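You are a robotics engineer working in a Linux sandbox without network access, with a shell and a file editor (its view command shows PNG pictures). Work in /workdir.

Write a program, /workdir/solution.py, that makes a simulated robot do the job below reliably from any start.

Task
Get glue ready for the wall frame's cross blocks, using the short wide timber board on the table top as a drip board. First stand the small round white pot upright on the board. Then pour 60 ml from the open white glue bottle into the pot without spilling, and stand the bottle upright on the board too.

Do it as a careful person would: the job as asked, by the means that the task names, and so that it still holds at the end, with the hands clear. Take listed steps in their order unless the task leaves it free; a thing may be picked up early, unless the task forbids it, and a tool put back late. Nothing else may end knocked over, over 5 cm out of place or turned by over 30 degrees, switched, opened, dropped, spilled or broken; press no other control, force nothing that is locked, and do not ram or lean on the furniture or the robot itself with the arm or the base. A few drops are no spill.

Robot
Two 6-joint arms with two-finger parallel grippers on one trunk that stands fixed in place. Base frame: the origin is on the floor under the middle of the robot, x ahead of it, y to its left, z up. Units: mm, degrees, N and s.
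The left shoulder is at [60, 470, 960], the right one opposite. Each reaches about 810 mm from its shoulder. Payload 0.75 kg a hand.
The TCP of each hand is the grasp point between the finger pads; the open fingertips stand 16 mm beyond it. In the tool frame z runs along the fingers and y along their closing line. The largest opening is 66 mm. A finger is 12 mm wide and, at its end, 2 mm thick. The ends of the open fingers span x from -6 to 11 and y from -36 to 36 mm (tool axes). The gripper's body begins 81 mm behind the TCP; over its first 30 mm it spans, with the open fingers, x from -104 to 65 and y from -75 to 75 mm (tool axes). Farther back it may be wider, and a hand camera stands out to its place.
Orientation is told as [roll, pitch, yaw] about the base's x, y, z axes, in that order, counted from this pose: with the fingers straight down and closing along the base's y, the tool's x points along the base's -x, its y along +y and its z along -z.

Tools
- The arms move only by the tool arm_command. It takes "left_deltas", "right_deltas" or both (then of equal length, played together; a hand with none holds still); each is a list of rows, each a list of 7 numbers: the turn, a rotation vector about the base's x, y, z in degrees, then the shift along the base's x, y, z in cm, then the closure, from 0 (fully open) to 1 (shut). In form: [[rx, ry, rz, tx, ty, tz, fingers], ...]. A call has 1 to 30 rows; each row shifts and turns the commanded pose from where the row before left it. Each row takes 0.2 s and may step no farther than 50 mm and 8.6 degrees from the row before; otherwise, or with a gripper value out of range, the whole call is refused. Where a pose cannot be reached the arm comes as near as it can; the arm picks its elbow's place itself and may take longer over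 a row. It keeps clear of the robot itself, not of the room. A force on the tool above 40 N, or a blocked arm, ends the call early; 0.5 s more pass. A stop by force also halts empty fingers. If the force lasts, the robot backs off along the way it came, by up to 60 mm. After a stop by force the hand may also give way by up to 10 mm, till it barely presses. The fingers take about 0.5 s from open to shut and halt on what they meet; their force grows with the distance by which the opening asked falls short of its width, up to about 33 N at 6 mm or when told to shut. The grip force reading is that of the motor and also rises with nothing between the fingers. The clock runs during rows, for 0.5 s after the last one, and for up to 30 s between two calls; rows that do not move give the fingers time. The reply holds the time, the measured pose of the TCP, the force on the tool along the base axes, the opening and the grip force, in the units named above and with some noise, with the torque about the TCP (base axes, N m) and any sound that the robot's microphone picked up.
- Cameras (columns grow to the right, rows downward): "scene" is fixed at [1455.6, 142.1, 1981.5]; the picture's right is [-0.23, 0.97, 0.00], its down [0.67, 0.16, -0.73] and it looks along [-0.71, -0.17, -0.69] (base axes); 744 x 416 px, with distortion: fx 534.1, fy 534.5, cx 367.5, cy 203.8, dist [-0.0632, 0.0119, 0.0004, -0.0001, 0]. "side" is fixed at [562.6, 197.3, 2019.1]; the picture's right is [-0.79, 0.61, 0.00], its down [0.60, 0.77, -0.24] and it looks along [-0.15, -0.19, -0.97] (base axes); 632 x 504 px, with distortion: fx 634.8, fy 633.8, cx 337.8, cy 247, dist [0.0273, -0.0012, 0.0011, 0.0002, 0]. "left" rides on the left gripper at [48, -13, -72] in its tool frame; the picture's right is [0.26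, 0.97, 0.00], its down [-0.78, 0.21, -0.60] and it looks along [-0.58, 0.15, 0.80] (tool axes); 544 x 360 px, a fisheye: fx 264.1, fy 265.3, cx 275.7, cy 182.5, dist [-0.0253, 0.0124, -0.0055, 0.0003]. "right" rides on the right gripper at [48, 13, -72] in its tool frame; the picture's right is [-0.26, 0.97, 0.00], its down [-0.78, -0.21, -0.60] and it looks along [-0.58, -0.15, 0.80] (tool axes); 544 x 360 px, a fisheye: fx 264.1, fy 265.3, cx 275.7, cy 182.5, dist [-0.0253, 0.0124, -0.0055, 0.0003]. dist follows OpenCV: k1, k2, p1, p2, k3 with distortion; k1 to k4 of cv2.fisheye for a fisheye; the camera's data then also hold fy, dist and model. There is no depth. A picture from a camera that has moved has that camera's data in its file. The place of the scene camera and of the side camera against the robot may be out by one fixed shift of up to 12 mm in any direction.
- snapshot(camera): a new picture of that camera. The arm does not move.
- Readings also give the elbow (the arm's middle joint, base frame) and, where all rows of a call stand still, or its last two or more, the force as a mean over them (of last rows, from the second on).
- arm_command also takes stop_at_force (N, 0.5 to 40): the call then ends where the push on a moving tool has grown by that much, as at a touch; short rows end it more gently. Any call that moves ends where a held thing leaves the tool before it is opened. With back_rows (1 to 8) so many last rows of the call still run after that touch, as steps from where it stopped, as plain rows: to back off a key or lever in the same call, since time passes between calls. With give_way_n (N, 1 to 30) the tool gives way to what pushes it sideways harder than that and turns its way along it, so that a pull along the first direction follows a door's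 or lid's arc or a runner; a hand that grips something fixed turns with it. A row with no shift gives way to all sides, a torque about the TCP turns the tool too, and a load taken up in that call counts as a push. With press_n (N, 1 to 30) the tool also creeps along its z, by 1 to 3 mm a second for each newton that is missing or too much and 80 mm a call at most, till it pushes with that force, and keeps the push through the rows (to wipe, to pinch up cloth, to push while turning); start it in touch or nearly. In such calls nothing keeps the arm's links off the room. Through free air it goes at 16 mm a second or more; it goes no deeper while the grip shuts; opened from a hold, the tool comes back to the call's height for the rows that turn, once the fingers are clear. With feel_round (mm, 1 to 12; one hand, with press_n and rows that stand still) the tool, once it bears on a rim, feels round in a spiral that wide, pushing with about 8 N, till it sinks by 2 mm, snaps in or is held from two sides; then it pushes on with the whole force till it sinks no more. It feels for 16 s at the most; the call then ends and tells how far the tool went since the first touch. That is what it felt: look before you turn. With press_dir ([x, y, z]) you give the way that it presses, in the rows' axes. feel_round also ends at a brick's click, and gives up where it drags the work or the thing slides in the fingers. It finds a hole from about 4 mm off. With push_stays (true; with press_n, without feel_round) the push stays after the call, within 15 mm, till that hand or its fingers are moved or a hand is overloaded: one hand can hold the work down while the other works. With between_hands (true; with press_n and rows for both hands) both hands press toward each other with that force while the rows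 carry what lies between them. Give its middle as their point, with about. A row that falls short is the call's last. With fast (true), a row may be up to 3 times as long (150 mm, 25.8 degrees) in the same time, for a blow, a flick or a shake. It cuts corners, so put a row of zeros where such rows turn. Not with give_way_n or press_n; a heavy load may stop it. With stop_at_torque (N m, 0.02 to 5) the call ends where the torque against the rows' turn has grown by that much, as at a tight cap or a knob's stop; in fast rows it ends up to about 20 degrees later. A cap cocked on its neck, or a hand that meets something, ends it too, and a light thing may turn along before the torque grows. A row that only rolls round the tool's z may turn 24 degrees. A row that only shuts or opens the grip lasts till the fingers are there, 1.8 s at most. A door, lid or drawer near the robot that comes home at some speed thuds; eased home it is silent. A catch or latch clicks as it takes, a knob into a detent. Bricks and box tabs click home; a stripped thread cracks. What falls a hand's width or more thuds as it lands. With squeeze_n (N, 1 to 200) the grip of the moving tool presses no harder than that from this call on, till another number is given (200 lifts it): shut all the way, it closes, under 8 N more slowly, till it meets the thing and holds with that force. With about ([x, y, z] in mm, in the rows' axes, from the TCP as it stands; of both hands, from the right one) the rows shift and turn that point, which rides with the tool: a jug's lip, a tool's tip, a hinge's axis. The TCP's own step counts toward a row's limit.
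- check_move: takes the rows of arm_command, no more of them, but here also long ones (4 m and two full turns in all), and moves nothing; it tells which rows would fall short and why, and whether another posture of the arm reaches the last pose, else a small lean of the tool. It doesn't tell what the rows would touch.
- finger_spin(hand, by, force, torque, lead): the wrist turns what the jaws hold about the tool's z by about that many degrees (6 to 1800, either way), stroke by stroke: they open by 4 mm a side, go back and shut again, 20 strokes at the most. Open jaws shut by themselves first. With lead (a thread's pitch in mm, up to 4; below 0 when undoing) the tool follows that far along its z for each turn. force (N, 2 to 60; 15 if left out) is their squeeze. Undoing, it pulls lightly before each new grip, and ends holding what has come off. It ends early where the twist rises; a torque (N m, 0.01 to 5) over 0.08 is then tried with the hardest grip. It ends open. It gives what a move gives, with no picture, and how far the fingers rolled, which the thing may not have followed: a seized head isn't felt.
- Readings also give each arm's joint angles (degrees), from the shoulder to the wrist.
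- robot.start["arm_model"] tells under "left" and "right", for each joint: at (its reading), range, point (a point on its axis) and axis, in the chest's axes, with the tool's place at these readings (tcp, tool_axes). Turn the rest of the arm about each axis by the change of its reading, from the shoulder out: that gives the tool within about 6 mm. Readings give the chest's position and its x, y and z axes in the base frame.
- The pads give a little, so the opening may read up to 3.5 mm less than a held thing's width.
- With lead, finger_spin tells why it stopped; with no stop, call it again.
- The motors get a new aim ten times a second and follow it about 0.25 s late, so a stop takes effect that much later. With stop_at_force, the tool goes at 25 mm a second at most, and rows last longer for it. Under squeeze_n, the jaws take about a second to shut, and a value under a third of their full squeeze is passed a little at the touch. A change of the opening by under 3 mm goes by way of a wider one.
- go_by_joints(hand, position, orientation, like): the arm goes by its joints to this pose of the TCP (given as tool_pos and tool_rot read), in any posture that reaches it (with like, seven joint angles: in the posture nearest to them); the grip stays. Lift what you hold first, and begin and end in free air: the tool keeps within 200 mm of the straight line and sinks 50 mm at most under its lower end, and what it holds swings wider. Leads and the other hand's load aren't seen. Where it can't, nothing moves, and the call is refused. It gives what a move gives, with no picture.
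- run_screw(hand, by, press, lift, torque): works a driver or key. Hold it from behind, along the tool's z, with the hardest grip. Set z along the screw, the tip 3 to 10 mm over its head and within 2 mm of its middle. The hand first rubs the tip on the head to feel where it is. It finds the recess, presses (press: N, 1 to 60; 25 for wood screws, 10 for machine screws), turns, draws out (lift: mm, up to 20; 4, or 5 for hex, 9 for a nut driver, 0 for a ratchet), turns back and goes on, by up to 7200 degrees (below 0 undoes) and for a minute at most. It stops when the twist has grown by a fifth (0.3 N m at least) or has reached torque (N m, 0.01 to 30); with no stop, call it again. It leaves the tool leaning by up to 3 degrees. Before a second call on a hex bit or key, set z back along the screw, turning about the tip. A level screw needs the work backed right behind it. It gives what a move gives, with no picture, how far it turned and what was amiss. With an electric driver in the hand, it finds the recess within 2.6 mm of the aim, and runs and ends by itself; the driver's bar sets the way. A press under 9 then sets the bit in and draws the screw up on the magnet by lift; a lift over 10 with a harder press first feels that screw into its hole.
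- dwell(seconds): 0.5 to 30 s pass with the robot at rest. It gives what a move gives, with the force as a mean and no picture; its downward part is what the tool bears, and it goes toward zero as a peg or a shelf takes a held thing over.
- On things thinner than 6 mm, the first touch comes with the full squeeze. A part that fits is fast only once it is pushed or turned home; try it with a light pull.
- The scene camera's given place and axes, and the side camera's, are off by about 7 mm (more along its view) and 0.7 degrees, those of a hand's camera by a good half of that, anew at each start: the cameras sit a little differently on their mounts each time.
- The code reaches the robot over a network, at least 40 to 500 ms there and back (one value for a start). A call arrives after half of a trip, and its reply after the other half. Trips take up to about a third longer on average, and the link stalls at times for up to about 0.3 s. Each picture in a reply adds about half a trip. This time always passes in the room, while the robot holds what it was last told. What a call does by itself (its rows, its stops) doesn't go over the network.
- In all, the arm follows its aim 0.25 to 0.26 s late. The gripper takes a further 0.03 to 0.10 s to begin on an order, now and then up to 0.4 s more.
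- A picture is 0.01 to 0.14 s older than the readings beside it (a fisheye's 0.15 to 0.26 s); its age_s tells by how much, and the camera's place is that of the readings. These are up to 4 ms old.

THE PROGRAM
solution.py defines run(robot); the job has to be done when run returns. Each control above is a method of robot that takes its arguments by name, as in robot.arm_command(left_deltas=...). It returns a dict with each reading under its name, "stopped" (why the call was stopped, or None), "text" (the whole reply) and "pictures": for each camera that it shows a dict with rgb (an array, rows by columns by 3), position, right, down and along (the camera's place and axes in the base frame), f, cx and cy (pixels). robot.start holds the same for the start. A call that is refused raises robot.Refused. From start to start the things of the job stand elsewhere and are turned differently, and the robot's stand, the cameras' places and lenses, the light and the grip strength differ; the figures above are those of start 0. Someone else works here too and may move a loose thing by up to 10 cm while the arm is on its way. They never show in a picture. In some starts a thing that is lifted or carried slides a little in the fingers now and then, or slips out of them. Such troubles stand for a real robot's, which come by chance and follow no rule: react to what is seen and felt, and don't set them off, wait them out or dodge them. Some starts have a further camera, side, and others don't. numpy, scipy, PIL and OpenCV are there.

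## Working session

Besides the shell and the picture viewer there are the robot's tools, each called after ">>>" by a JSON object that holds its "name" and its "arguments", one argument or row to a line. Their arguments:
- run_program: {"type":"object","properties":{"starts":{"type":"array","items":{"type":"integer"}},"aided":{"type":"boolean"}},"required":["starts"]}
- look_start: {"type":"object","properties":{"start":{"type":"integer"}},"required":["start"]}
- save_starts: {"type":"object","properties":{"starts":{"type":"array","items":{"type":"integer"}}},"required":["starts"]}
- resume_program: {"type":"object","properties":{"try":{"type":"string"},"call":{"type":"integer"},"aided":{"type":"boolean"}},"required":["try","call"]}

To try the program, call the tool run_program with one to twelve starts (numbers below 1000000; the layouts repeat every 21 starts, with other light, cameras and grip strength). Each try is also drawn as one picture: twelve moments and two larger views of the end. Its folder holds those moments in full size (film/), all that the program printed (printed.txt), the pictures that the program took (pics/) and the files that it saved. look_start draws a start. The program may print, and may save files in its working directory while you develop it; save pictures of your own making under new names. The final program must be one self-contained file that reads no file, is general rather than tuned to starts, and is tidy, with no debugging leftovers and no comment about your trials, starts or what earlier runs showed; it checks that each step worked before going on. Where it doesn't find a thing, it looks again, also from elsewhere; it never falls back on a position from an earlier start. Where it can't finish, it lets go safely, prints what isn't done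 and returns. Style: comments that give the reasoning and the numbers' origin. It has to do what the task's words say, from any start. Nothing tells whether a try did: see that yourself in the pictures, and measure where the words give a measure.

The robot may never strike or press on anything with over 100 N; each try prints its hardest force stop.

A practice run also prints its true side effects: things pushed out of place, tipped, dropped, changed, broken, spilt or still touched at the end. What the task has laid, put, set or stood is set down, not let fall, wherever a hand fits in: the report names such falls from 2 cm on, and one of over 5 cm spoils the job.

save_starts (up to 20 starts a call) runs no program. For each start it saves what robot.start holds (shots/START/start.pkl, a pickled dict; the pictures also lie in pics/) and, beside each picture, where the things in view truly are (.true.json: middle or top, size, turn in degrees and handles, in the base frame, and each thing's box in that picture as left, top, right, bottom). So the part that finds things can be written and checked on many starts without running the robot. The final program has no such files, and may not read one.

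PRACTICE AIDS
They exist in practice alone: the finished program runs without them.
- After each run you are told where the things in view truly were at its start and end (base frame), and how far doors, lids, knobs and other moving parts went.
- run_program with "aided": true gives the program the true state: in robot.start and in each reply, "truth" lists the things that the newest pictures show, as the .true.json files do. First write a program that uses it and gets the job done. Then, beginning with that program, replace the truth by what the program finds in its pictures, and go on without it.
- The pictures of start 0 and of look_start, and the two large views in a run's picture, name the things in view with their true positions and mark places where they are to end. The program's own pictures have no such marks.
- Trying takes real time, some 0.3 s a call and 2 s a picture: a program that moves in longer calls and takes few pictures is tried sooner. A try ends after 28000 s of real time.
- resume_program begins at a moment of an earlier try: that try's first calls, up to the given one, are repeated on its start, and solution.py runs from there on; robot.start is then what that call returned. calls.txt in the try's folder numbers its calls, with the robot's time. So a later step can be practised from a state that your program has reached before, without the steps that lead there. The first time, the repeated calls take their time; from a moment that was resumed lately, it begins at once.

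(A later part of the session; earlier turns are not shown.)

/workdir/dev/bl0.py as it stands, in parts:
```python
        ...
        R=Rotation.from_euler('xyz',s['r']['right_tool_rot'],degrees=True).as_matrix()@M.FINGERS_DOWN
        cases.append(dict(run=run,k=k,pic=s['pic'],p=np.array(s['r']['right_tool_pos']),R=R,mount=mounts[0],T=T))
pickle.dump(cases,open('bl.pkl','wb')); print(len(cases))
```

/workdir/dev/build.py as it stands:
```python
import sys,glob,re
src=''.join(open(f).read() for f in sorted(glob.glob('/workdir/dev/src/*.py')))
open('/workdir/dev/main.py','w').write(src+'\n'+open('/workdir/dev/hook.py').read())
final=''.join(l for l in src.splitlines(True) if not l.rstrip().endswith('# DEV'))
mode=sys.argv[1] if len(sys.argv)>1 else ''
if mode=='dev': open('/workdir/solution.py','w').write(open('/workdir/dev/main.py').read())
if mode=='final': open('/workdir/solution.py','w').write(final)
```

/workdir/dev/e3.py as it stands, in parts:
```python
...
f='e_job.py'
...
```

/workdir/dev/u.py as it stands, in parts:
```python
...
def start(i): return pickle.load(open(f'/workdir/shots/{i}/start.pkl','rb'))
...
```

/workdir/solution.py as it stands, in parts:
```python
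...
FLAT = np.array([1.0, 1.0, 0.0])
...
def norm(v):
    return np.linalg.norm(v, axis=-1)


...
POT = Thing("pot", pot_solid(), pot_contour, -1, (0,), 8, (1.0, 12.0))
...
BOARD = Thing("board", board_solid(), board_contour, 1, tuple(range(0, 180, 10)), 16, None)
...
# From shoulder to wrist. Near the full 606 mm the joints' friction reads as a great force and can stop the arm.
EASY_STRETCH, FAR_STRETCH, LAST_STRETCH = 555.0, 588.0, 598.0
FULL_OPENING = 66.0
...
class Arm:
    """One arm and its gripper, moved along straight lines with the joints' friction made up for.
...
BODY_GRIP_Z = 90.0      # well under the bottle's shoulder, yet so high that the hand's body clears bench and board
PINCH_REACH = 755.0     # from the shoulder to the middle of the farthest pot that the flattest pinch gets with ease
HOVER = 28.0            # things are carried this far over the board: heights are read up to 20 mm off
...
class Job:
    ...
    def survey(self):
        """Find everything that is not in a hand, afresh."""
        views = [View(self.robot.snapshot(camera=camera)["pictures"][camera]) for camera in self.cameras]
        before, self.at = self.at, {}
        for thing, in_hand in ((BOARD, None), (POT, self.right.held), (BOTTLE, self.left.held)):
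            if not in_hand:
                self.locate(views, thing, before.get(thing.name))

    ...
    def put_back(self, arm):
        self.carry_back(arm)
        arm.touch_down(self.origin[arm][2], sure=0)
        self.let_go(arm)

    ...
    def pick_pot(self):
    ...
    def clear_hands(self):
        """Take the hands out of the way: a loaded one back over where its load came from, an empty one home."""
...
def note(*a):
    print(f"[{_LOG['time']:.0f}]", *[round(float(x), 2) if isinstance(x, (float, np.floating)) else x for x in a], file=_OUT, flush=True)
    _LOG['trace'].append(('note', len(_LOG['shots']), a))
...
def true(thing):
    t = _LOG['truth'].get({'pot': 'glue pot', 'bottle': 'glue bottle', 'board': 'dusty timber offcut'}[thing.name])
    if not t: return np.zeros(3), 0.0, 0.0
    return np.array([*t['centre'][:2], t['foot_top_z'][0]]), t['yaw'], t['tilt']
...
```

```bash
cd /workdir/dev; cat > harness_far.py <<'EOF'

# ---- harness: make the right arm virtually shorter, so that the pot lies beyond its reach
_G = globals()
_BASE = {k: _G[k] for k in ("EASY_STRETCH", "FAR_STRETCH", "LAST_STRETCH", "PINCH_REACH")}
_D = [0.0]
def _set(d):
    for k, v in _BASE.items(): _G[k] = v - d
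def _plain(f):
    def g(*a, **k):
        d = _BASE["EASY_STRETCH"] - EASY_STRETCH
        _set(0)
        try: return f(*a, **k)
        finally: _set(d)
    return g
plan_landing = _plain(plan_landing); Job.inspect = _plain(Job.inspect); Job.pot_spot = _plain(Job.pot_spot)
Arm.path_to = _plain(Arm.path_to); Arm.travel = _plain(Arm.travel)
def _run(robot):
    job = Job(robot)
    rng = np.random.default_rng(int(abs(robot.start["right_tool_pos"][0]) * 10))
    for far in rng.permutation([rng.uniform(765, 778), rng.uniform(778, 790), rng.uniform(790, 803)]):
        try:
            job.survey()
            d = norm((job.at["pot"][0] - job.right.shoulder) * FLAT)
            note("HARNESS far", far, "real", d)
            _set(max(far - d, 0))
            job.pick_pot()
            _set(0)
            job.put_back(job.right)
            note("lifted")
        except Trouble as t:
            note("TROUBLE", str(t))
        _set(0)
        job.clear_hands()
        robot.snapshot(camera="scene")
        note("HARNESS now", true(POT), "dist", norm((true(POT)[0] - job.right.shoulder) * FLAT), "board", true(BOARD))
EOF
python3 build.py dev; cat harness_far.py >> ../solution.py
```

```text
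(no output)
```

>>> {"name": "run_program", "arguments": {
  "starts": [412,413,414,415,416,417,418,419],
  "aided": true
}}

```text
start 412: the program ran to its end; ended at 181 s after 76 calls; force stops 0; side effects: glue pot was dropped, not set down; picture: runs/060_start412/film.png
truly, at the start (base frame, mm): glue pot middle [503.0, -254.0, 923.0], turned 56.0 degrees; dusty timber offcut middle [584.0, -85.0, 919.0], turned -169.0 degrees; glue bottle middle [662.0, 256.0, 984.0], turned 147.0 degrees
truly, at the end (base frame, mm): dusty timber offcut middle [584.0, -85.0, 919.0], turned -169.0 degrees; glue bottle middle [662.0, 256.0, 984.0], turned 147.0 degrees
truly, parts that move: clamp screw turns from 0 (shut) to 5400 (open) degrees: 0 at the start, 0 to 0 on the way, 0 at the end

start 413: the program ran to its end; ended at 147 s after 75 calls; force stops 0; side effects: none; picture: runs/060_start413/film.png
truly, at the start (base frame, mm): glue pot middle [519.0, -400.0, 923.0], turned -55.0 degrees; dusty timber offcut middle [620.0, -62.0, 919.0], turned 93.0 degrees; glue bottle middle [621.0, 264.0, 984.0], turned 5.0 degrees
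truly, at the end (base frame, mm): glue pot middle [519.0, -400.0, 923.0], turned -55.0 degrees; dusty timber offcut middle [620.0, -62.0, 919.0], turned 93.0 degrees; glue bottle middle [621.0, 264.0, 984.0], turned 5.0 degrees
truly, parts that move: clamp screw turns from 0 (shut) to 5400 (open) degrees: 0 at the start, 0 to 0 on the way, 0 at the end; clamp pad slides from 0 (shut) to 60 (open) mm: 0 at the start, 0 to 0 on the way, 0 at the end

start 414: the program ran to its end; ended at 152 s after 80 calls; force stops 0; side effects: none; picture: runs/060_start414/film.png
truly, at the start (base frame, mm): glue pot middle [523.0, -407.0, 923.0], turned 57.0 degrees; dusty timber offcut middle [595.0, -114.0, 919.0], turned 155.0 degrees; glue bottle middle [521.0, 188.0, 984.0], turned -11.0 degrees
truly, at the end (base frame, mm): glue pot middle [538.0, -443.0, 923.0], turned 69.0 degrees; dusty timber offcut middle [595.0, -114.0, 919.0], turned 155.0 degrees; glue bottle middle [521.0, 188.0, 984.0], turned -11.0 degrees
truly, parts that move: clamp screw turns from 0 (shut) to 5400 (open) degrees: 0 at the start, 0 to 0 on the way, 0 at the end; clamp pad slides from 0 (shut) to 60 (open) mm: 0 at the start, 0 to 0 on the way, 0 at the end

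start 415: the program ran to its end; ended at 155 s after 72 calls; force stops 0; side effects: none; picture: runs/060_start415/film.png
truly, at the start (base frame, mm): glue pot middle [502.0, -164.0, 923.0], turned -110.0 degrees; dusty timber offcut middle [552.0, 77.0, 919.0], turned -92.0 degrees; glue bottle middle [532.0, 445.0, 984.0], turned 56.0 degrees
truly, at the end (base frame, mm): glue pot middle [502.0, -164.0, 923.0], turned -110.0 degrees; dusty timber offcut middle [552.0, 77.0, 919.0], turned -92.0 degrees; glue bottle middle [532.0, 445.0, 984.0], turned 56.0 degrees
truly, parts that move: clamp screw turns from 0 (shut) to 5400 (open) degrees: 0 at the start, 0 to 0 on the way, 0 at the end

start 416: the program ran to its end; ended at 152 s after 70 calls; force stops 0; side effects: none; picture: runs/060_start416/film.png
truly, at the start (base frame, mm): glue pot middle [651.0, -305.0, 923.0], turned 30.0 degrees; dusty timber offcut middle [561.0, -66.0, 919.0], turned 175.0 degrees; glue bottle middle [589.0, 314.0, 984.0], turned -172.0 degrees
truly, at the end (base frame, mm): glue pot middle [659.0, -276.0, 923.0], turned 58.0 degrees; dusty timber offcut middle [561.0, -66.0, 919.0], turned 175.0 degrees; glue bottle middle [589.0, 314.0, 984.0], turned -172.0 degrees
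truly, parts that move: clamp screw turns from 0 (shut) to 5400 (open) degrees: 0 at the start, 0 to 0 on the way, 0 at the end; clamp pad slides from 0 (shut) to 60 (open) mm: 0 at the start, 0 to 0 on the way, 0 at the end

start 417: the program ran to its end; ended at 161 s after 83 calls; force stops 0; side effects: none; picture: runs/060_start417/film.png
truly, at the start (base frame, mm): glue pot middle [519.0, -379.0, 923.0], turned -30.0 degrees; dusty timber offcut middle [519.0, -163.0, 919.0], turned 91.0 degrees; glue bottle middle [593.0, 222.0, 984.0], turned 107.0 degrees
truly, at the end (base frame, mm): glue pot middle [507.0, -434.0, 923.0], turned -33.0 degrees; dusty timber offcut middle [519.0, -163.0, 919.0], turned 91.0 degrees; glue bottle middle [593.0, 222.0, 984.0], turned 107.0 degrees
truly, parts that move: clamp screw turns from 0 (shut) to 5400 (open) degrees: 0 at the start, 0 to 0 on the way, 0 at the end; clamp pad slides from 0 (shut) to 60 (open) mm: 0 at the start, 0 to 0 on the way, 0 at the end

start 418: the program ran to its end; ended at 193 s after 87 calls; force stops 0; side effects: glue pot tipped; picture: runs/060_start418/film.png
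truly, at the start (base frame, mm): glue pot middle [618.0, -230.0, 923.0], turned -2.0 degrees; dusty timber offcut middle [590.0, 118.0, 919.0], turned -90.0 degrees; glue bottle middle [648.0, 389.0, 984.0], turned -30.0 degrees
truly, at the end (base frame, mm): glue pot middle [263.0, -384.0, 39.0], turned -154.0 degrees; dusty timber offcut middle [590.0, 118.0, 919.0], turned -90.0 degrees; glue bottle middle [648.0, 389.0, 984.0], turned -30.0 degrees
truly, parts that move: clamp screw turns from 0 (shut) to 5400 (open) degrees: 0 at the start, 0 to 0 on the way, 0 at the end

start 419: the program ran to its end; ended at 205 s after 91 calls; force stops 0; side effects: none; picture: runs/060_start419/film.png
truly, at the start (base frame, mm): glue pot middle [586.0, -166.0, 923.0], turned 166.0 degrees; dusty timber offcut middle [624.0, 96.0, 919.0], turned -162.0 degrees; glue bottle middle [616.0, 274.0, 984.0], turned 138.0 degrees
truly, at the end (base frame, mm): glue pot middle [463.0, -226.0, 923.0], turned -157.0 degrees; dusty timber offcut middle [624.0, 96.0, 919.0], turned -162.0 degrees; glue bottle middle [616.0, 274.0, 984.0], turned 138.0 degrees
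truly, parts that move: clamp screw turns from 0 (shut) to 5400 (open) degrees: 0 at the start, 0 to 0 on the way, 0 at the end; clamp pad slides from 0 (shut) to 60 (open) mm: 0 at the start, 0 to 0 on the way, 0 at the end
```

```bash
cd /workdir/runs; for s in 412 413 414 415 416 417 418 419; do echo "== $s"; grep -E "HARNESS|plan pot|short|drawing|TROUBLE|lifted|STOP|miss|TEXT|confirm" 060_start$s/notes.txt | cut -c1-170; done
```

```text
== 412
[0] HARNESS far 778.07 real 492.67
[13] plan pot 30 -1 11.5
[24] short 22.0 [-4.6  0.1 -0.5] 492.76
[30] confirm pot #8 q 0.44 err [-4.6  7.2  1.3] yaw  tilt [ 0.1 -0.2]
[34] drawing 3.5 [ 496.3 -293.8  950.2] (array([ 500., -261.,  898.]), 66.0, 9)
[41] TROUBLE the pot stood too far off to be lifted
[61] HARNESS now (array([ 469., -274.,  900.]), 64.0, 0) dist 453.45 board (array([584., -85., 900.]), -169.0, 0)
[61] HARNESS far 796.85 real 453.56
[73] plan pot 30 1 41.18
[86] short 38.0 [-1.1  5.2  3.4] 453.45
[91] confirm pot #14 q 0.45 err [-3.3 14.7  3.7] yaw  tilt [ 0.5 -0.4]
[96] drawing 2.0 [ 412.1 -248.2  958.3] (array([ 455., -285.,  894.]), 16.0, 16)
[99] TEXT ['heard: thud']
[101] TEXT ['heard: thud']
[104] TROUBLE the pot stood too far off to be lifted
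[121] HARNESS now (array([-221., -289.,    0.]), 18.0, 0) dist 334.33 board (array([584., -85., 900.]), -169.0, 0)
[179] TROUBLE the pot is nowhere to be seen
[181] HARNESS now (array([-221., -289.,    0.]), 18.0, 0) dist 334.33 board (array([584., -85., 900.]), -169.0, 0)
== 413
[0] HARNESS far 783.61 real 473.86
[13] plan pot 30 1 21.63
[25] short 6.0 [13.7  6.1 -5. ] 464.21
[30] confirm pot #8 q 0.36 err [ 4.5 17.5  7.2] yaw  tilt [ 3.3 -0.5]
[30] TROUBLE the pot is not where it was
[50] HARNESS now (array([ 519., -400.,  900.]), -55.0, 0) dist 464.21 board (array([620., -62., 900.]), 93.0, 0)
[50] HARNESS far 802.71 real 474.02
[62] plan pot 30 1 21.65
[75] short 24.0 [14.6  6.4 -4.4] 464.21
[80] confirm pot #14 q 0.38 err [ 6.  18.5  8. ] yaw  tilt [ 3.5 -0.7]
[80] TROUBLE the pot is not where it was
[98] HARNESS now (array([ 519., -400.,  900.]), -55.0, 0) dist 464.21 board (array([620., -62., 900.]), 93.0, 0)
[98] HARNESS far 774.25 real 474.02
[110] plan pot 30 1 21.61
[123] short 0.0 [14.2  5.5 -5.7] 464.21
[128] confirm pot #20 q 0.35 err [ 5.  16.1  6.7] yaw  tilt [ 3.2 -0.4]
[128] TROUBLE the pot is not where it was
[147] HARNESS now (array([ 519., -400.,  900.]), -55.0, 0) dist 464.21 board (array([620., -62., 900.]), 93.0, 0)
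== 414
[0] HARNESS far 798.39 real 460.91
[16] plan pot 30 -1 -11.23
[25] short 40.0 [ 5.2 14.  12.2] 467.44
[32] confirm pot #9 q 0.17 err [-30.7  44.4  16.8] yaw  tilt [ 4.9 -7. ]
[32] TROUBLE the pot is not where it was
[45] HARNESS now (array([ 575., -450.,  900.]), 67.0, 0) dist 515.58 board (array([ 595., -114.,  900.]), 155.0, 0)
[45] HARNESS far 771.95 real 509.77
[60] plan pot 30 -1 -21.74
[70] short 8.0 [ 7.3 15.  13.8] 515.58
[77] confirm pot #16 q 0.42 err [  4.5 -28.1   9.6] yaw  tilt [-1.4 -2.4]
[77] TROUBLE the pot is not where it was
[94] HARNESS now (array([ 575., -450.,  900.]), 67.0, 0) dist 515.58 board (array([ 595., -114.,  900.]), 155.0, 0)
[94] HARNESS far 778.84 real 509.76
[109] plan pot 30 1 18.16
[121] short 26.0 [-10.8  22.6  -8.5] 515.58
[128] confirm pot #23 q 0.45 err [ -8.8 -11.1   2.3] yaw  tilt [0.9 1.2]
[131] drawing 4.2 [ 541.3 -419.2  952.5] (array([ 569., -443.,  899.]), 65.0, 7)
[137] TROUBLE the pot stood too far off to be lifted
[152] HARNESS now (array([ 538., -443.,  900.]), 69.0, 0) dist 478.95 board (array([ 595., -114.,  900.]), 155.0, 0)
== 415
[0] HARNESS far 777.36 real 526.1
[15] plan pot 30 1 50.54
[28] short 32.0 [-11.2  -6.9   2.1] 537.56
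[35] confirm pot #9 q 0.45 err [  5.9 -20.7   3.2] yaw  tilt [-1.4 -2.3]
[35] TROUBLE the pot is not where it was
[55] HARNESS now (array([ 502., -164.,  900.]), -110.0, 0) dist 537.56 board (array([552.,  77., 900.]), -92.0, 0)
[55] HARNESS far 796.53 real 525.91
[68] plan pot 30 -1 20.34
[79] short 52.0 [-21.3  12.    5.4] 537.56
[84] confirm pot #15 q 0.53 err [-13.1   7.5  -2.1] yaw  tilt [2.1 2.2]
[84] TROUBLE the pot is not where it was
[104] HARNESS now (array([ 502., -164.,  900.]), -110.0, 0) dist 537.56 board (array([552.,  77., 900.]), -92.0, 0)
[104] HARNESS far 782.23 real 525.91
[117] plan pot 30 1 50.39
[130] short 38.0 [-12.   -6.8   3.6] 537.56
[138] confirm pot #21 q 0.44 err [  4.5 -21.6   4. ] yaw  tilt [-1.6 -2.3]
[138] TROUBLE the pot is not where it was
[155] HARNESS now (array([ 502., -164.,  900.]), -110.0, 0) dist 537.56 board (array([552.,  77., 900.]), -92.0, 0)
== 416
[0] HARNESS far 781.0 real 610.91
[16] plan pot 30 1 36.01
[29] short 76.0 [-22.4 -11.2   2.4] 691.35
[32] confirm pot #8 q 0.43 err [-25.3  -4.1   1.1] yaw  tilt [-0.1 -0.1]
[32] TROUBLE the pot is not where it was
[50] HARNESS now (array([ 734., -251.,  900.]), 30.0, 0) dist 708.69 board (array([561., -66., 900.]), 175.0, 0)
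[50] HARNESS far 772.27 real 706.04
[64] plan pot 35 -1 -1.58
[76] short 22.0 [-6.4  4.3 -2. ] 708.69
[78] confirm pot #14 q 0.38 err [-7.2 11.3  0.6] yaw  tilt [-0.1 -0.1]
[82] drawing 4.5 [ 714.3 -283.4  949.2] (array([ 731., -254.,  898.]), 37.0, 10)
[89] TROUBLE the pot stood too far off to be lifted
[101] HARNESS now (array([ 700., -264.,  900.]), 37.0, 0) dist 672.34 board (array([561., -66., 900.]), 175.0, 0)
[101] HARNESS far 791.31 real 670.09
[114] plan pot 30 -1 -1.75
[126] short 32.0 [-6.3  3.5 -1.2] 672.34
[129] confirm pot #20 q 0.36 err [-7.6 13.4  0.4] yaw  tilt [-0.1 -0.1]
[133] drawing 3.5 [ 669.6 -298.8  953.3] (array([ 690., -269.,  897.]), 58.0, 11)
[140] TROUBLE the pot stood too far off to be lifted
[152] HARNESS now (array([ 659., -276.,  900.]), 58.0, 0) dist 629.63 board (array([561., -66., 900.]), 175.0, 0)
== 417
[0] HARNESS far 765.93 real 473.21
[18] plan pot 30 1 26.97
[32] short 8.0 [ 2.7 -5.1  5.7] 468.03
[39] confirm pot #9 q 0.37 err [ 6.4 -4.4  1.3] yaw  tilt [-0.3 -1. ]
[44] drawing 6.3 [ 505.3 -345.1  946.7] (array([ 518., -377.,  898.]), -35.0, 6)
[51] TROUBLE the pot stood too far off to be lifted
[69] HARNESS now (array([ 485., -385.,  900.]), -34.0, 0) dist 433.51 board (array([ 519., -163.,  900.]), 91.0, 0)
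[69] HARNESS far 800.86 real 439.13
[84] plan pot 30 -1 -2.98
[96] short 50.0 [-6.4 24.2  3.9] 448.55
[99] confirm pot #16 q 0.37 err [ 0.6 26.5 -1.8] yaw  tilt [2.1 1. ]
[99] TROUBLE the pot is not where it was
[112] HARNESS now (array([ 507., -434.,  900.]), -33.0, 0) dist 448.55 board (array([ 519., -163.,  900.]), 91.0, 0)
[112] HARNESS far 780.36 real 454.61
[127] plan pot 30 -1 -9.41
[139] short 20.0 [1.8 5.9 2.5] 448.55
[146] confirm pot #23 q 0.37 err [10.  12.4 -1.9] yaw  tilt [2.6 0.7]
[146] TROUBLE the pot is not where it was
[161] HARNESS now (array([ 507., -434.,  900.]), -33.0, 0) dist 448.55 board (array([ 519., -163.,  900.]), 91.0, 0)
== 418
[0] HARNESS far 795.93 real 602.94
[16] plan pot 30 -1 4.37
[28] short 38.0 [  5.  -24.5  -5.1] 607.46
[36] confirm pot #8 q 0.42 err [ -4.  -12.3  -1.9] yaw  tilt [-1.8  0.5]
[40] drawing 1.7 [ 591.7 -290.1  956.1] (array([ 602., -233.,  897.]), 25.0, 8)
[47] TROUBLE the pot stood too far off to be lifted
[67] HARNESS now (array([ 570., -248.,  900.]), 26.0, 0) dist 556.26 board (array([590., 118., 900.]), -90.0, 0)
[67] HARNESS far 770.3 real 551.89
[82] plan pot 30 -1 4.63
[93] short 14.0 [  4.  -24.5  -4.6] 556.26
[102] confirm pot #14 q 0.34 err [ -4.7 -13.2  -0.6] yaw  tilt [-1.8  0.2]
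[106] drawing 4.8 [ 565.3 -297.1  946.8] (array([ 567., -246.,  899.]), 35.0, 8)
[113] TROUBLE the pot stood too far off to be lifted
[130] HARNESS now (array([ 534., -262.,  900.]), 32.0, 0) dist 517.67 board (array([590., 118., 900.]), -90.0, 0)
[130] HARNESS far 789.94 real 513.18
[144] plan pot 30 -1 9.86
[155] short 34.0 [  6.4 -24.2  -5.5] 517.67
[163] confirm pot #20 q 0.5 err [ -2.5 -11.6  -1.5] yaw  tilt [-1.8 -0.2]
[168] drawing 2.4 [ 514.9 -317.   954.1] (array([ 522., -261.,  899.]), 57.0, 12)
[175] TEXT ['heard: thud, thud']
[175] TROUBLE the pot stood too far off to be lifted
[192] HARNESS now (array([ 263., -384.,  -14.]), -154.0, 82) dist 220.5 board (array([590., 118., 900.]), -90.0, 0)
== 419
[0] HARNESS far 797.33 real 605.13
[20] plan pot 30 -1 9.72
[32] short 36.0 [ 1.1 -2.1  4. ] 607.58
[35] confirm pot #9 q 0.46 err [ 12.3 -15.9   3.2] yaw  tilt [ 0.4 -0.8]
[41] drawing 3.6 [ 576.2 -236.9  955. ] (array([ 564., -177.,  894.]), -143.0, 16)
[48] TROUBLE the pot stood too far off to be lifted
[65] HARNESS now (array([ 534., -196.,  900.]), -141.0, 0) dist 547.55 board (array([624.,  96., 900.]), -162.0, 0)
[65] HARNESS far 778.91 real 545.08
[82] plan pot 30 1 49.67
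[97] short 24.0 [  1.4 -13.4  -1.2] 547.55
[105] confirm pot #16 q 0.47 err [ 11.5 -25.5   0.5] yaw  tilt [-0.9 -0.7]
[110] drawing 4.5 [ 493.8 -193.2  946.8] (array([ 517., -192.,  895.]), -155.0, 11)
[117] TROUBLE the pot stood too far off to be lifted
[134] HARNESS now (array([ 489., -210.,  900.]), -154.0, 0) dist 501.69 board (array([624.,  96., 900.]), -162.0, 0)
[134] HARNESS far 765.12 real 500.05
[151] plan pot 30 -1 15.82
[163] short 8.0 [ 1.  -2.8  3.6] 501.69
[171] confirm pot #23 q 0.42 err [ 8.1 -8.7  2. ] yaw  tilt [1.4 0. ]
[176] drawing 3.6 [ 508.3 -262.8  949.7] (array([ 493., -212.,  898.]), -155.0, 5)
[185] TROUBLE the pot stood too far off to be lifted
[204] HARNESS now (array([ 463., -226.,  900.]), -157.0, 0) dist 471.16 board (array([624.,  96., 900.]), -162.0, 0)
```

View /workdir/runs/060_start418/film.png

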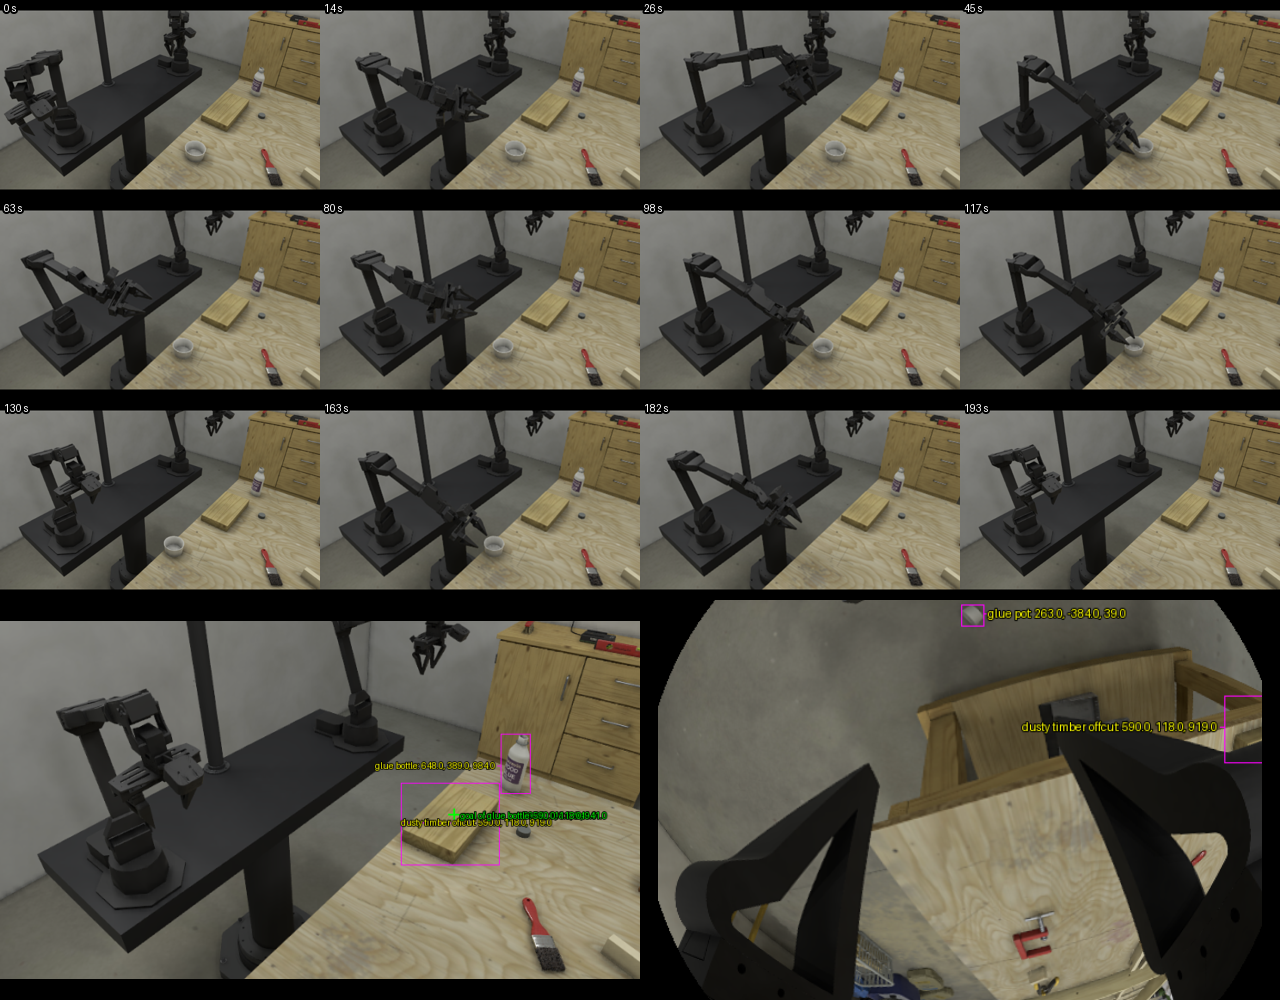

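```bash
cd /workdir/dev; cat sh.py; cat tr.py | head -30; tail -22 /workdir/runs/060_start418/calls.txt
```

```text
from u import *
# sh.py cols size[f] run:k,k,k ...
cols=int(sys.argv[1]); full=sys.argv[2].endswith('f'); size=int(sys.argv[2].rstrip('f')); ims=[]
for a in sys.argv[3:]:
    run,ks=a.split(':'); L=log(run)
    ims+=[drawn(L,int(k),size,full) for k in ks.split(',')]
cv2.imwrite('/workdir/dev/v.png',mont(ims,cols))
from u import *
L=pickle.load(open(sys.argv[1]+'/log.pkl','rb')); t0=float(sys.argv[2]); t1=float(sys.argv[3])
for e in L['trace']:
    if e[0]=='play' and t0<=e[6]['time']<=t1:
        s=e[1]; r=e[6]
        print(r['time'],s[0],'p',np.round(r[s+'_tool_pos']),'q',e[3],'lag',e[4]-e[3],'band',e[5],'F',np.round(r[s+'_contact_force']),r['stopped'] or '')
66 152.8 s arm_command
67 155.4 s arm_command
68 155.7 s snapshot
69 159.2 s arm_command
70 161.0 s go_by_joints
71 162.8 s arm_command
72 163.1 s snapshot
73 165.9 s arm_command
74 167.5 s arm_command
75 169.3 s arm_command
76 170.7 s arm_command
77 172.1 s arm_command
78 174.8 s arm_command
79 175.9 s arm_command
80 177.4 s arm_command
81 178.8 s arm_command
82 182.0 s arm_command
83 184.3 s arm_command
84 185.9 s arm_command
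85 187.3 s go_by_joints
86 192.3 s arm_command
87 192.6 s snapshot
```

View /workdir/runs/060_start412/film.png

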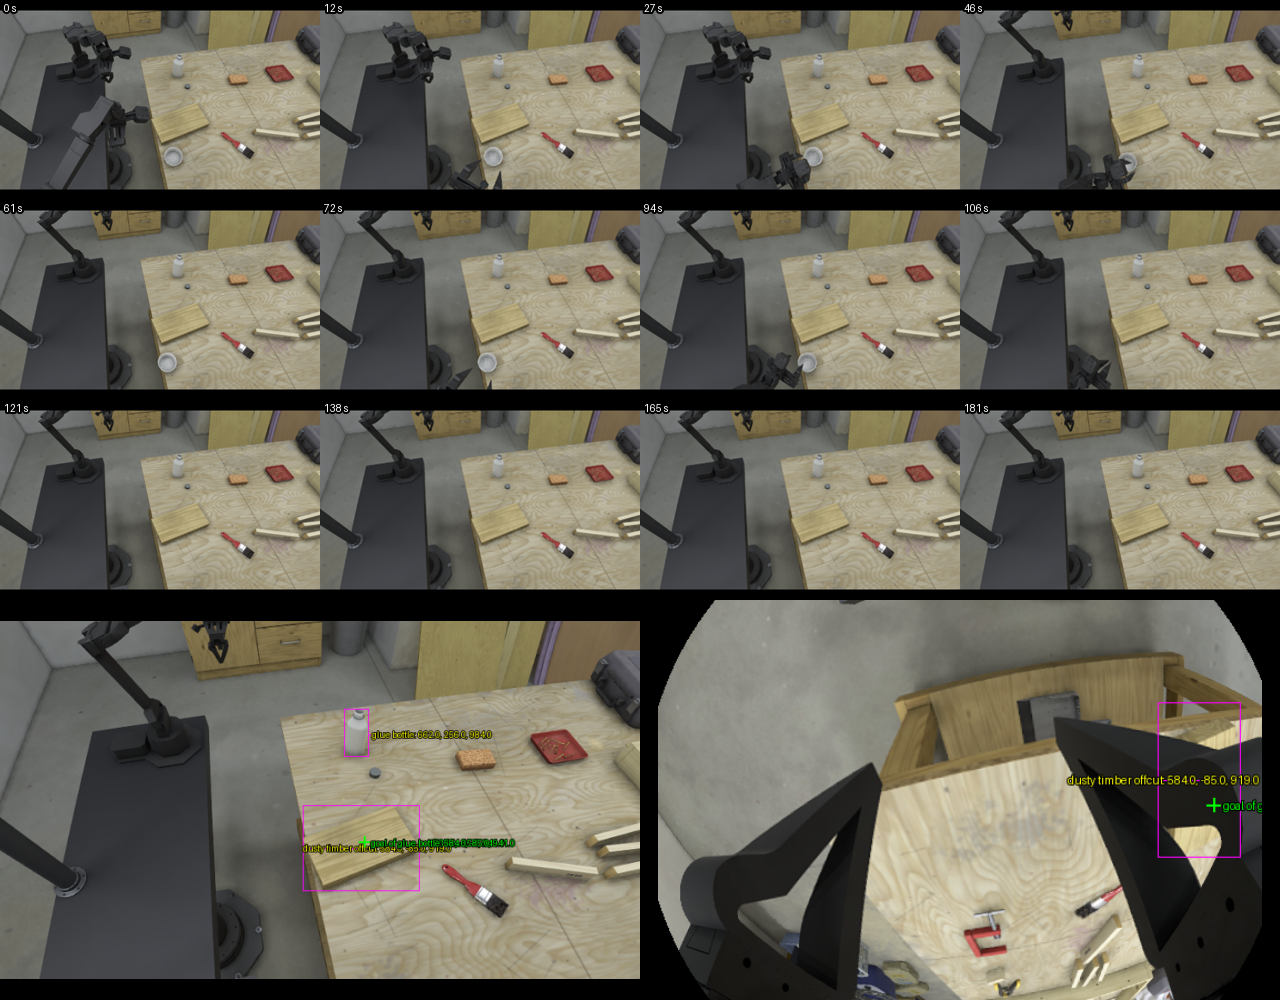

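```bash
cd /workdir/dev; cp -r src src_bak12; python3 build.py dev; grep -c harness ../solution.py
```

```text
0
```

>>> {"name": "run_program", "arguments": {
  "starts": [420,421,422,423,424,425,426,427,428,429,430,431],
  "aided": true
}}

```text
start 420: the program ran to its end; ended at 786 s after 422 calls; force stops 0; side effects: none; picture: runs/061_start420/film.png
truly, at the start (base frame, mm): glue pot middle [571.0, -217.0, 923.0], turned -109.0 degrees; dusty timber offcut middle [592.0, 133.0, 919.0], turned 16.0 degrees; glue bottle middle [527.0, 301.0, 984.0], turned 109.0 degrees
truly, at the end (base frame, mm): glue pot middle [511.0, 99.0, 961.0], turned -105.0 degrees; dusty timber offcut middle [592.0, 133.0, 919.0], turned 16.0 degrees; glue bottle middle [630.0, 162.0, 1022.0], turned 174.0 degrees
truly, parts that move: clamp screw turns from 0 (shut) to 5400 (open) degrees: 0 at the start, 0 to 0 on the way, 0 at the end; clamp pad slides from 0 (shut) to 60 (open) mm: 0 at the start, 0 to 0 on the way, 0 at the end
Trouble: the pot is not where it was.
Trouble: the bottle has slid in the fingers.
Trouble: the bottle has slid in the fingers.
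Trouble: the bottle has slid in the fingers.
Trouble: no more glue comes out of the bottle.
Done: pot and bottle stand on the board, with 57 ml of glue in the pot.

start 421: the program ran to its end; ended at 325 s after 217 calls; force stops 0; side effects: none; picture: runs/061_start421/film.png
truly, at the start (base frame, mm): glue pot middle [628.0, -324.0, 923.0], turned 37.0 degrees; dusty timber offcut middle [568.0, -49.0, 919.0], turned -20.0 degrees; glue bottle middle [527.0, 220.0, 984.0], turned -114.0 degrees
truly, at the end (base frame, mm): glue pot middle [584.0, -51.0, 961.0], turned 29.0 degrees; dusty timber offcut middle [568.0, -49.0, 919.0], turned -20.0 degrees; glue bottle middle [484.0, -36.0, 1022.0], turned -33.0 degrees
truly, parts that move: clamp screw turns from 0 (shut) to 5400 (open) degrees: 0 at the start, 0 to 0 on the way, 0 at the end; clamp pad slides from 0 (shut) to 60 (open) mm: 0 at the start, 0 to 0 on the way, 0 at the end
Trouble: the bottle has slid in the fingers.
Done: pot and bottle stand on the board, with 59 ml of glue in the pot.

start 422: the program ran to its end; ended at 426 s after 219 calls; force stops 0; side effects: basket offcut was pushed out of place; picture: runs/061_start422/film.png
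truly, at the start (base frame, mm): glue pot middle [588.0, -177.0, 923.0], turned -85.0 degrees; dusty timber offcut middle [527.0, 65.0, 919.0], turned 98.0 degrees; glue bottle middle [593.0, 402.0, 984.0], turned -72.0 degrees
truly, at the end (base frame, mm): glue pot middle [528.0, -59.0, 961.0], turned -62.0 degrees; dusty timber offcut middle [526.0, -8.0, 919.0], turned 98.0 degrees; glue bottle middle [518.0, 62.0, 1022.0], turned -22.0 degrees
truly, parts that move: clamp screw turns from 0 (shut) to 5400 (open) degrees: 0 at the start, 0 to 0 on the way, 0 at the end; clamp pad slides from 0 (shut) to 60 (open) mm: 0 at the start, 0 to 0 on the way, 0 at the end
Trouble: the bottle has slid in the fingers.
Trouble: the left hand has run into something.
Done: pot and bottle stand on the board, with 61 ml of glue in the pot.

start 423: the program ran to its end; ended at 246 s after 167 calls; force stops 0; side effects: none; picture: runs/061_start423/film.png
truly, at the start (base frame, mm): glue pot middle [535.0, -322.0, 923.0], turned -22.0 degrees; dusty timber offcut middle [556.0, -82.0, 919.0], turned 1.0 degrees; glue bottle middle [591.0, 192.0, 984.0], turned -28.0 degrees
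truly, at the end (base frame, mm): glue pot middle [572.0, -69.0, 961.0], turned -32.0 degrees; dusty timber offcut middle [556.0, -82.0, 919.0], turned 1.0 degrees; glue bottle middle [476.0, -104.0, 1022.0], turned -34.0 degrees
truly, parts that move: clamp screw turns from 0 (shut) to 5400 (open) degrees: 0 at the start, 0 to 0 on the way, 0 at the end
Done: pot and bottle stand on the board, with 63 ml of glue in the pot.

start 424: the program ran to its end; ended at 292 s after 198 calls; force stops 0; side effects: none; picture: runs/061_start424/film.png
truly, at the start (base frame, mm): glue pot middle [595.0, -335.0, 923.0], turned -48.0 degrees; dusty timber offcut middle [595.0, 101.0, 919.0], turned -163.0 degrees; glue bottle middle [615.0, 271.0, 984.0], turned -170.0 degrees
truly, at the end (base frame, mm): glue pot middle [522.0, 65.0, 961.0], turned -29.0 degrees; dusty timber offcut middle [595.0, 101.0, 919.0], turned -163.0 degrees; glue bottle middle [629.0, 116.0, 1022.0], turned 137.0 degrees
truly, parts that move: clamp screw turns from 0 (shut) to 5400 (open) degrees: 0 at the start, 0 to 0 on the way, 0 at the end; clamp pad slides from 0 (shut) to 60 (open) mm: 0 at the start, 0 to 0 on the way, 0 at the end
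Trouble: the pot is not where it was.
Done: pot and bottle stand on the board, with 63 ml of glue in the pot.

start 425: the program ran to its end; ended at 211 s after 160 calls; force stops 0; side effects: none; picture: runs/061_start425/film.png
truly, at the start (base frame, mm): glue pot middle [693.0, -114.0, 923.0], turned -175.0 degrees; dusty timber offcut middle [540.0, 72.0, 919.0], turned -90.0 degrees; glue bottle middle [571.0, 257.0, 984.0], turned -83.0 degrees
truly, at the end (base frame, mm): glue pot middle [534.0, 16.0, 961.0], turned -146.0 degrees; dusty timber offcut middle [540.0, 72.0, 919.0], turned -90.0 degrees; glue bottle middle [549.0, 136.0, 1022.0], turned -16.0 degrees
truly, parts that move: clamp screw turns from 0 (shut) to 5400 (open) degrees: 0 at the start, 0 to 0 on the way, 0 at the end; clamp pad slides from 0 (shut) to 60 (open) mm: 0 at the start, 0 to 0 on the way, 0 at the end
Done: pot and bottle stand on the board, with 59 ml of glue in the pot.

start 426: the program ran to its end; ended at 262 s after 161 calls; force stops 0; side effects: none; picture: runs/061_start426/film.png
truly, at the start (base frame, mm): glue pot middle [536.0, -396.0, 923.0], turned 151.0 degrees; dusty timber offcut middle [463.0, -222.0, 919.0], turned 3.0 degrees; glue bottle middle [523.0, 10.0, 984.0], turned 130.0 degrees
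truly, at the end (base frame, mm): glue pot middle [379.0, -207.0, 961.0], turned 173.0 degrees; dusty timber offcut middle [463.0, -222.0, 919.0], turned 3.0 degrees; glue bottle middle [466.0, -198.0, 1022.0], turned 108.0 degrees
truly, parts that move: clamp screw turns from 0 (shut) to 5400 (open) degrees: 0 at the start, 0 to 0 on the way, 0 at the end; clamp pad slides from 0 (shut) to 60 (open) mm: 0 at the start, 0 to 0 on the way, 0 at the end
Done: pot and bottle stand on the board, with 61 ml of glue in the pot.

start 427: the program ran to its end; ended at 234 s after 167 calls; force stops 0; side effects: none; picture: runs/061_start427/film.png
truly, at the start (base frame, mm): glue pot middle [510.0, -261.0, 923.0], turned 148.0 degrees; dusty timber offcut middle [568.0, -67.0, 919.0], turned -155.0 degrees; glue bottle middle [584.0, 279.0, 984.0], turned -62.0 degrees
truly, at the end (base frame, mm): glue pot middle [511.0, -85.0, 961.0], turned 163.0 degrees; dusty timber offcut middle [568.0, -67.0, 919.0], turned -155.0 degrees; glue bottle middle [608.0, -37.0, 1022.0], turned -54.0 degrees
truly, parts that move: clamp screw turns from 0 (shut) to 5400 (open) degrees: 0 at the start, 0 to 0 on the way, 0 at the end; clamp pad slides from 0 (shut) to 60 (open) mm: 0 at the start, 0 to 0 on the way, 0 at the end
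Done: pot and bottle stand on the board, with 59 ml of glue in the pot.

start 428: the program ran to its end; ended at 414 s after 245 calls; force stops 0; side effects: none; picture: runs/061_start428/film.png
truly, at the start (base frame, mm): glue pot middle [624.0, -229.0, 923.0], turned -114.0 degrees; dusty timber offcut middle [540.0, -19.0, 919.0], turned -90.0 degrees; glue bottle middle [579.0, 229.0, 984.0], turned 81.0 degrees
truly, at the end (base frame, mm): glue pot middle [535.0, -59.0, 961.0], turned -119.0 degrees; dusty timber offcut middle [540.0, -19.0, 919.0], turned -90.0 degrees; glue bottle middle [546.0, 51.0, 1022.0], turned 155.0 degrees
truly, parts that move: clamp screw turns from 0 (shut) to 5400 (open) degrees: 0 at the start, 0 to 0 on the way, 0 at the end; clamp pad slides from 0 (shut) to 60 (open) mm: 0 at the start, 0 to 0 on the way, 0 at the end
Trouble: the bottle has slid in the fingers.
Done: pot and bottle stand on the board, with 60 ml of glue in the pot.

start 429: the program ran to its end; ended at 220 s after 152 calls; force stops 0; side effects: none; picture: runs/061_start429/film.png
truly, at the start (base frame, mm): glue pot middle [670.0, -285.0, 923.0], turned -16.0 degrees; dusty timber offcut middle [670.0, -62.0, 919.0], turned 21.0 degrees; glue bottle middle [617.0, 288.0, 984.0], turned -153.0 degrees
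truly, at the end (base frame, mm): glue pot middle [592.0, -72.0, 961.0], turned -18.0 degrees; dusty timber offcut middle [670.0, -62.0, 919.0], turned 21.0 degrees; glue bottle middle [666.0, -42.0, 1022.0], turned 126.0 degrees
truly, parts that move: clamp screw turns from 0 (shut) to 5400 (open) degrees: 0 at the start, 0 to 0 on the way, 0 at the end; clamp pad slides from 0 (shut) to 60 (open) mm: 0 at the start, 0 to 0 on the way, 0 at the end
Done: pot and bottle stand on the board, with 61 ml of glue in the pot.

start 430: the program ran to its end; ended at 271 s after 172 calls; force stops 0; side effects: none; picture: runs/061_start430/film.png
truly, at the start (base frame, mm): glue pot middle [599.0, -259.0, 923.0], turned -3.0 degrees; dusty timber offcut middle [645.0, 58.0, 919.0], turned -169.0 degrees; glue bottle middle [590.0, 232.0, 984.0], turned 28.0 degrees
truly, at the end (base frame, mm): glue pot middle [560.0, 22.0, 961.0], turned 51.0 degrees; dusty timber offcut middle [645.0, 58.0, 919.0], turned -169.0 degrees; glue bottle middle [660.0, 72.0, 1022.0], turned -29.0 degrees
truly, parts that move: clamp screw turns from 0 (shut) to 5400 (open) degrees: 0 at the start, 0 to 0 on the way, 0 at the end; clamp pad slides from 0 (shut) to 60 (open) mm: 0 at the start, 0 to 0 on the way, 0 at the end
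Done: pot and bottle stand on the board, with 60 ml of glue in the pot.

start 431: the program ran to its end; ended at 309 s after 202 calls; force stops 0; side effects: none; picture: runs/061_start431/film.png
truly, at the start (base frame, mm): glue pot middle [639.0, -244.0, 923.0], turned -89.0 degrees; dusty timber offcut middle [537.0, 76.0, 919.0], turned 89.0 degrees; glue bottle middle [521.0, 363.0, 984.0], turned -38.0 degrees
truly, at the end (base frame, mm): glue pot middle [536.0, 26.0, 961.0], turned -85.0 degrees; dusty timber offcut middle [537.0, 76.0, 919.0], turned 89.0 degrees; glue bottle middle [542.0, 137.0, 1022.0], turned -20.0 degrees
truly, parts that move: clamp screw turns from 0 (shut) to 5400 (open) degrees: 0 at the start, 0 to 0 on the way, 0 at the end; clamp pad slides from 0 (shut) to 60 (open) mm: 0 at the start, 0 to 0 on the way, 0 at the end
Trouble: the bottle has slid in the fingers.
Done: pot and bottle stand on the board, with 61 ml of glue in the pot.
```

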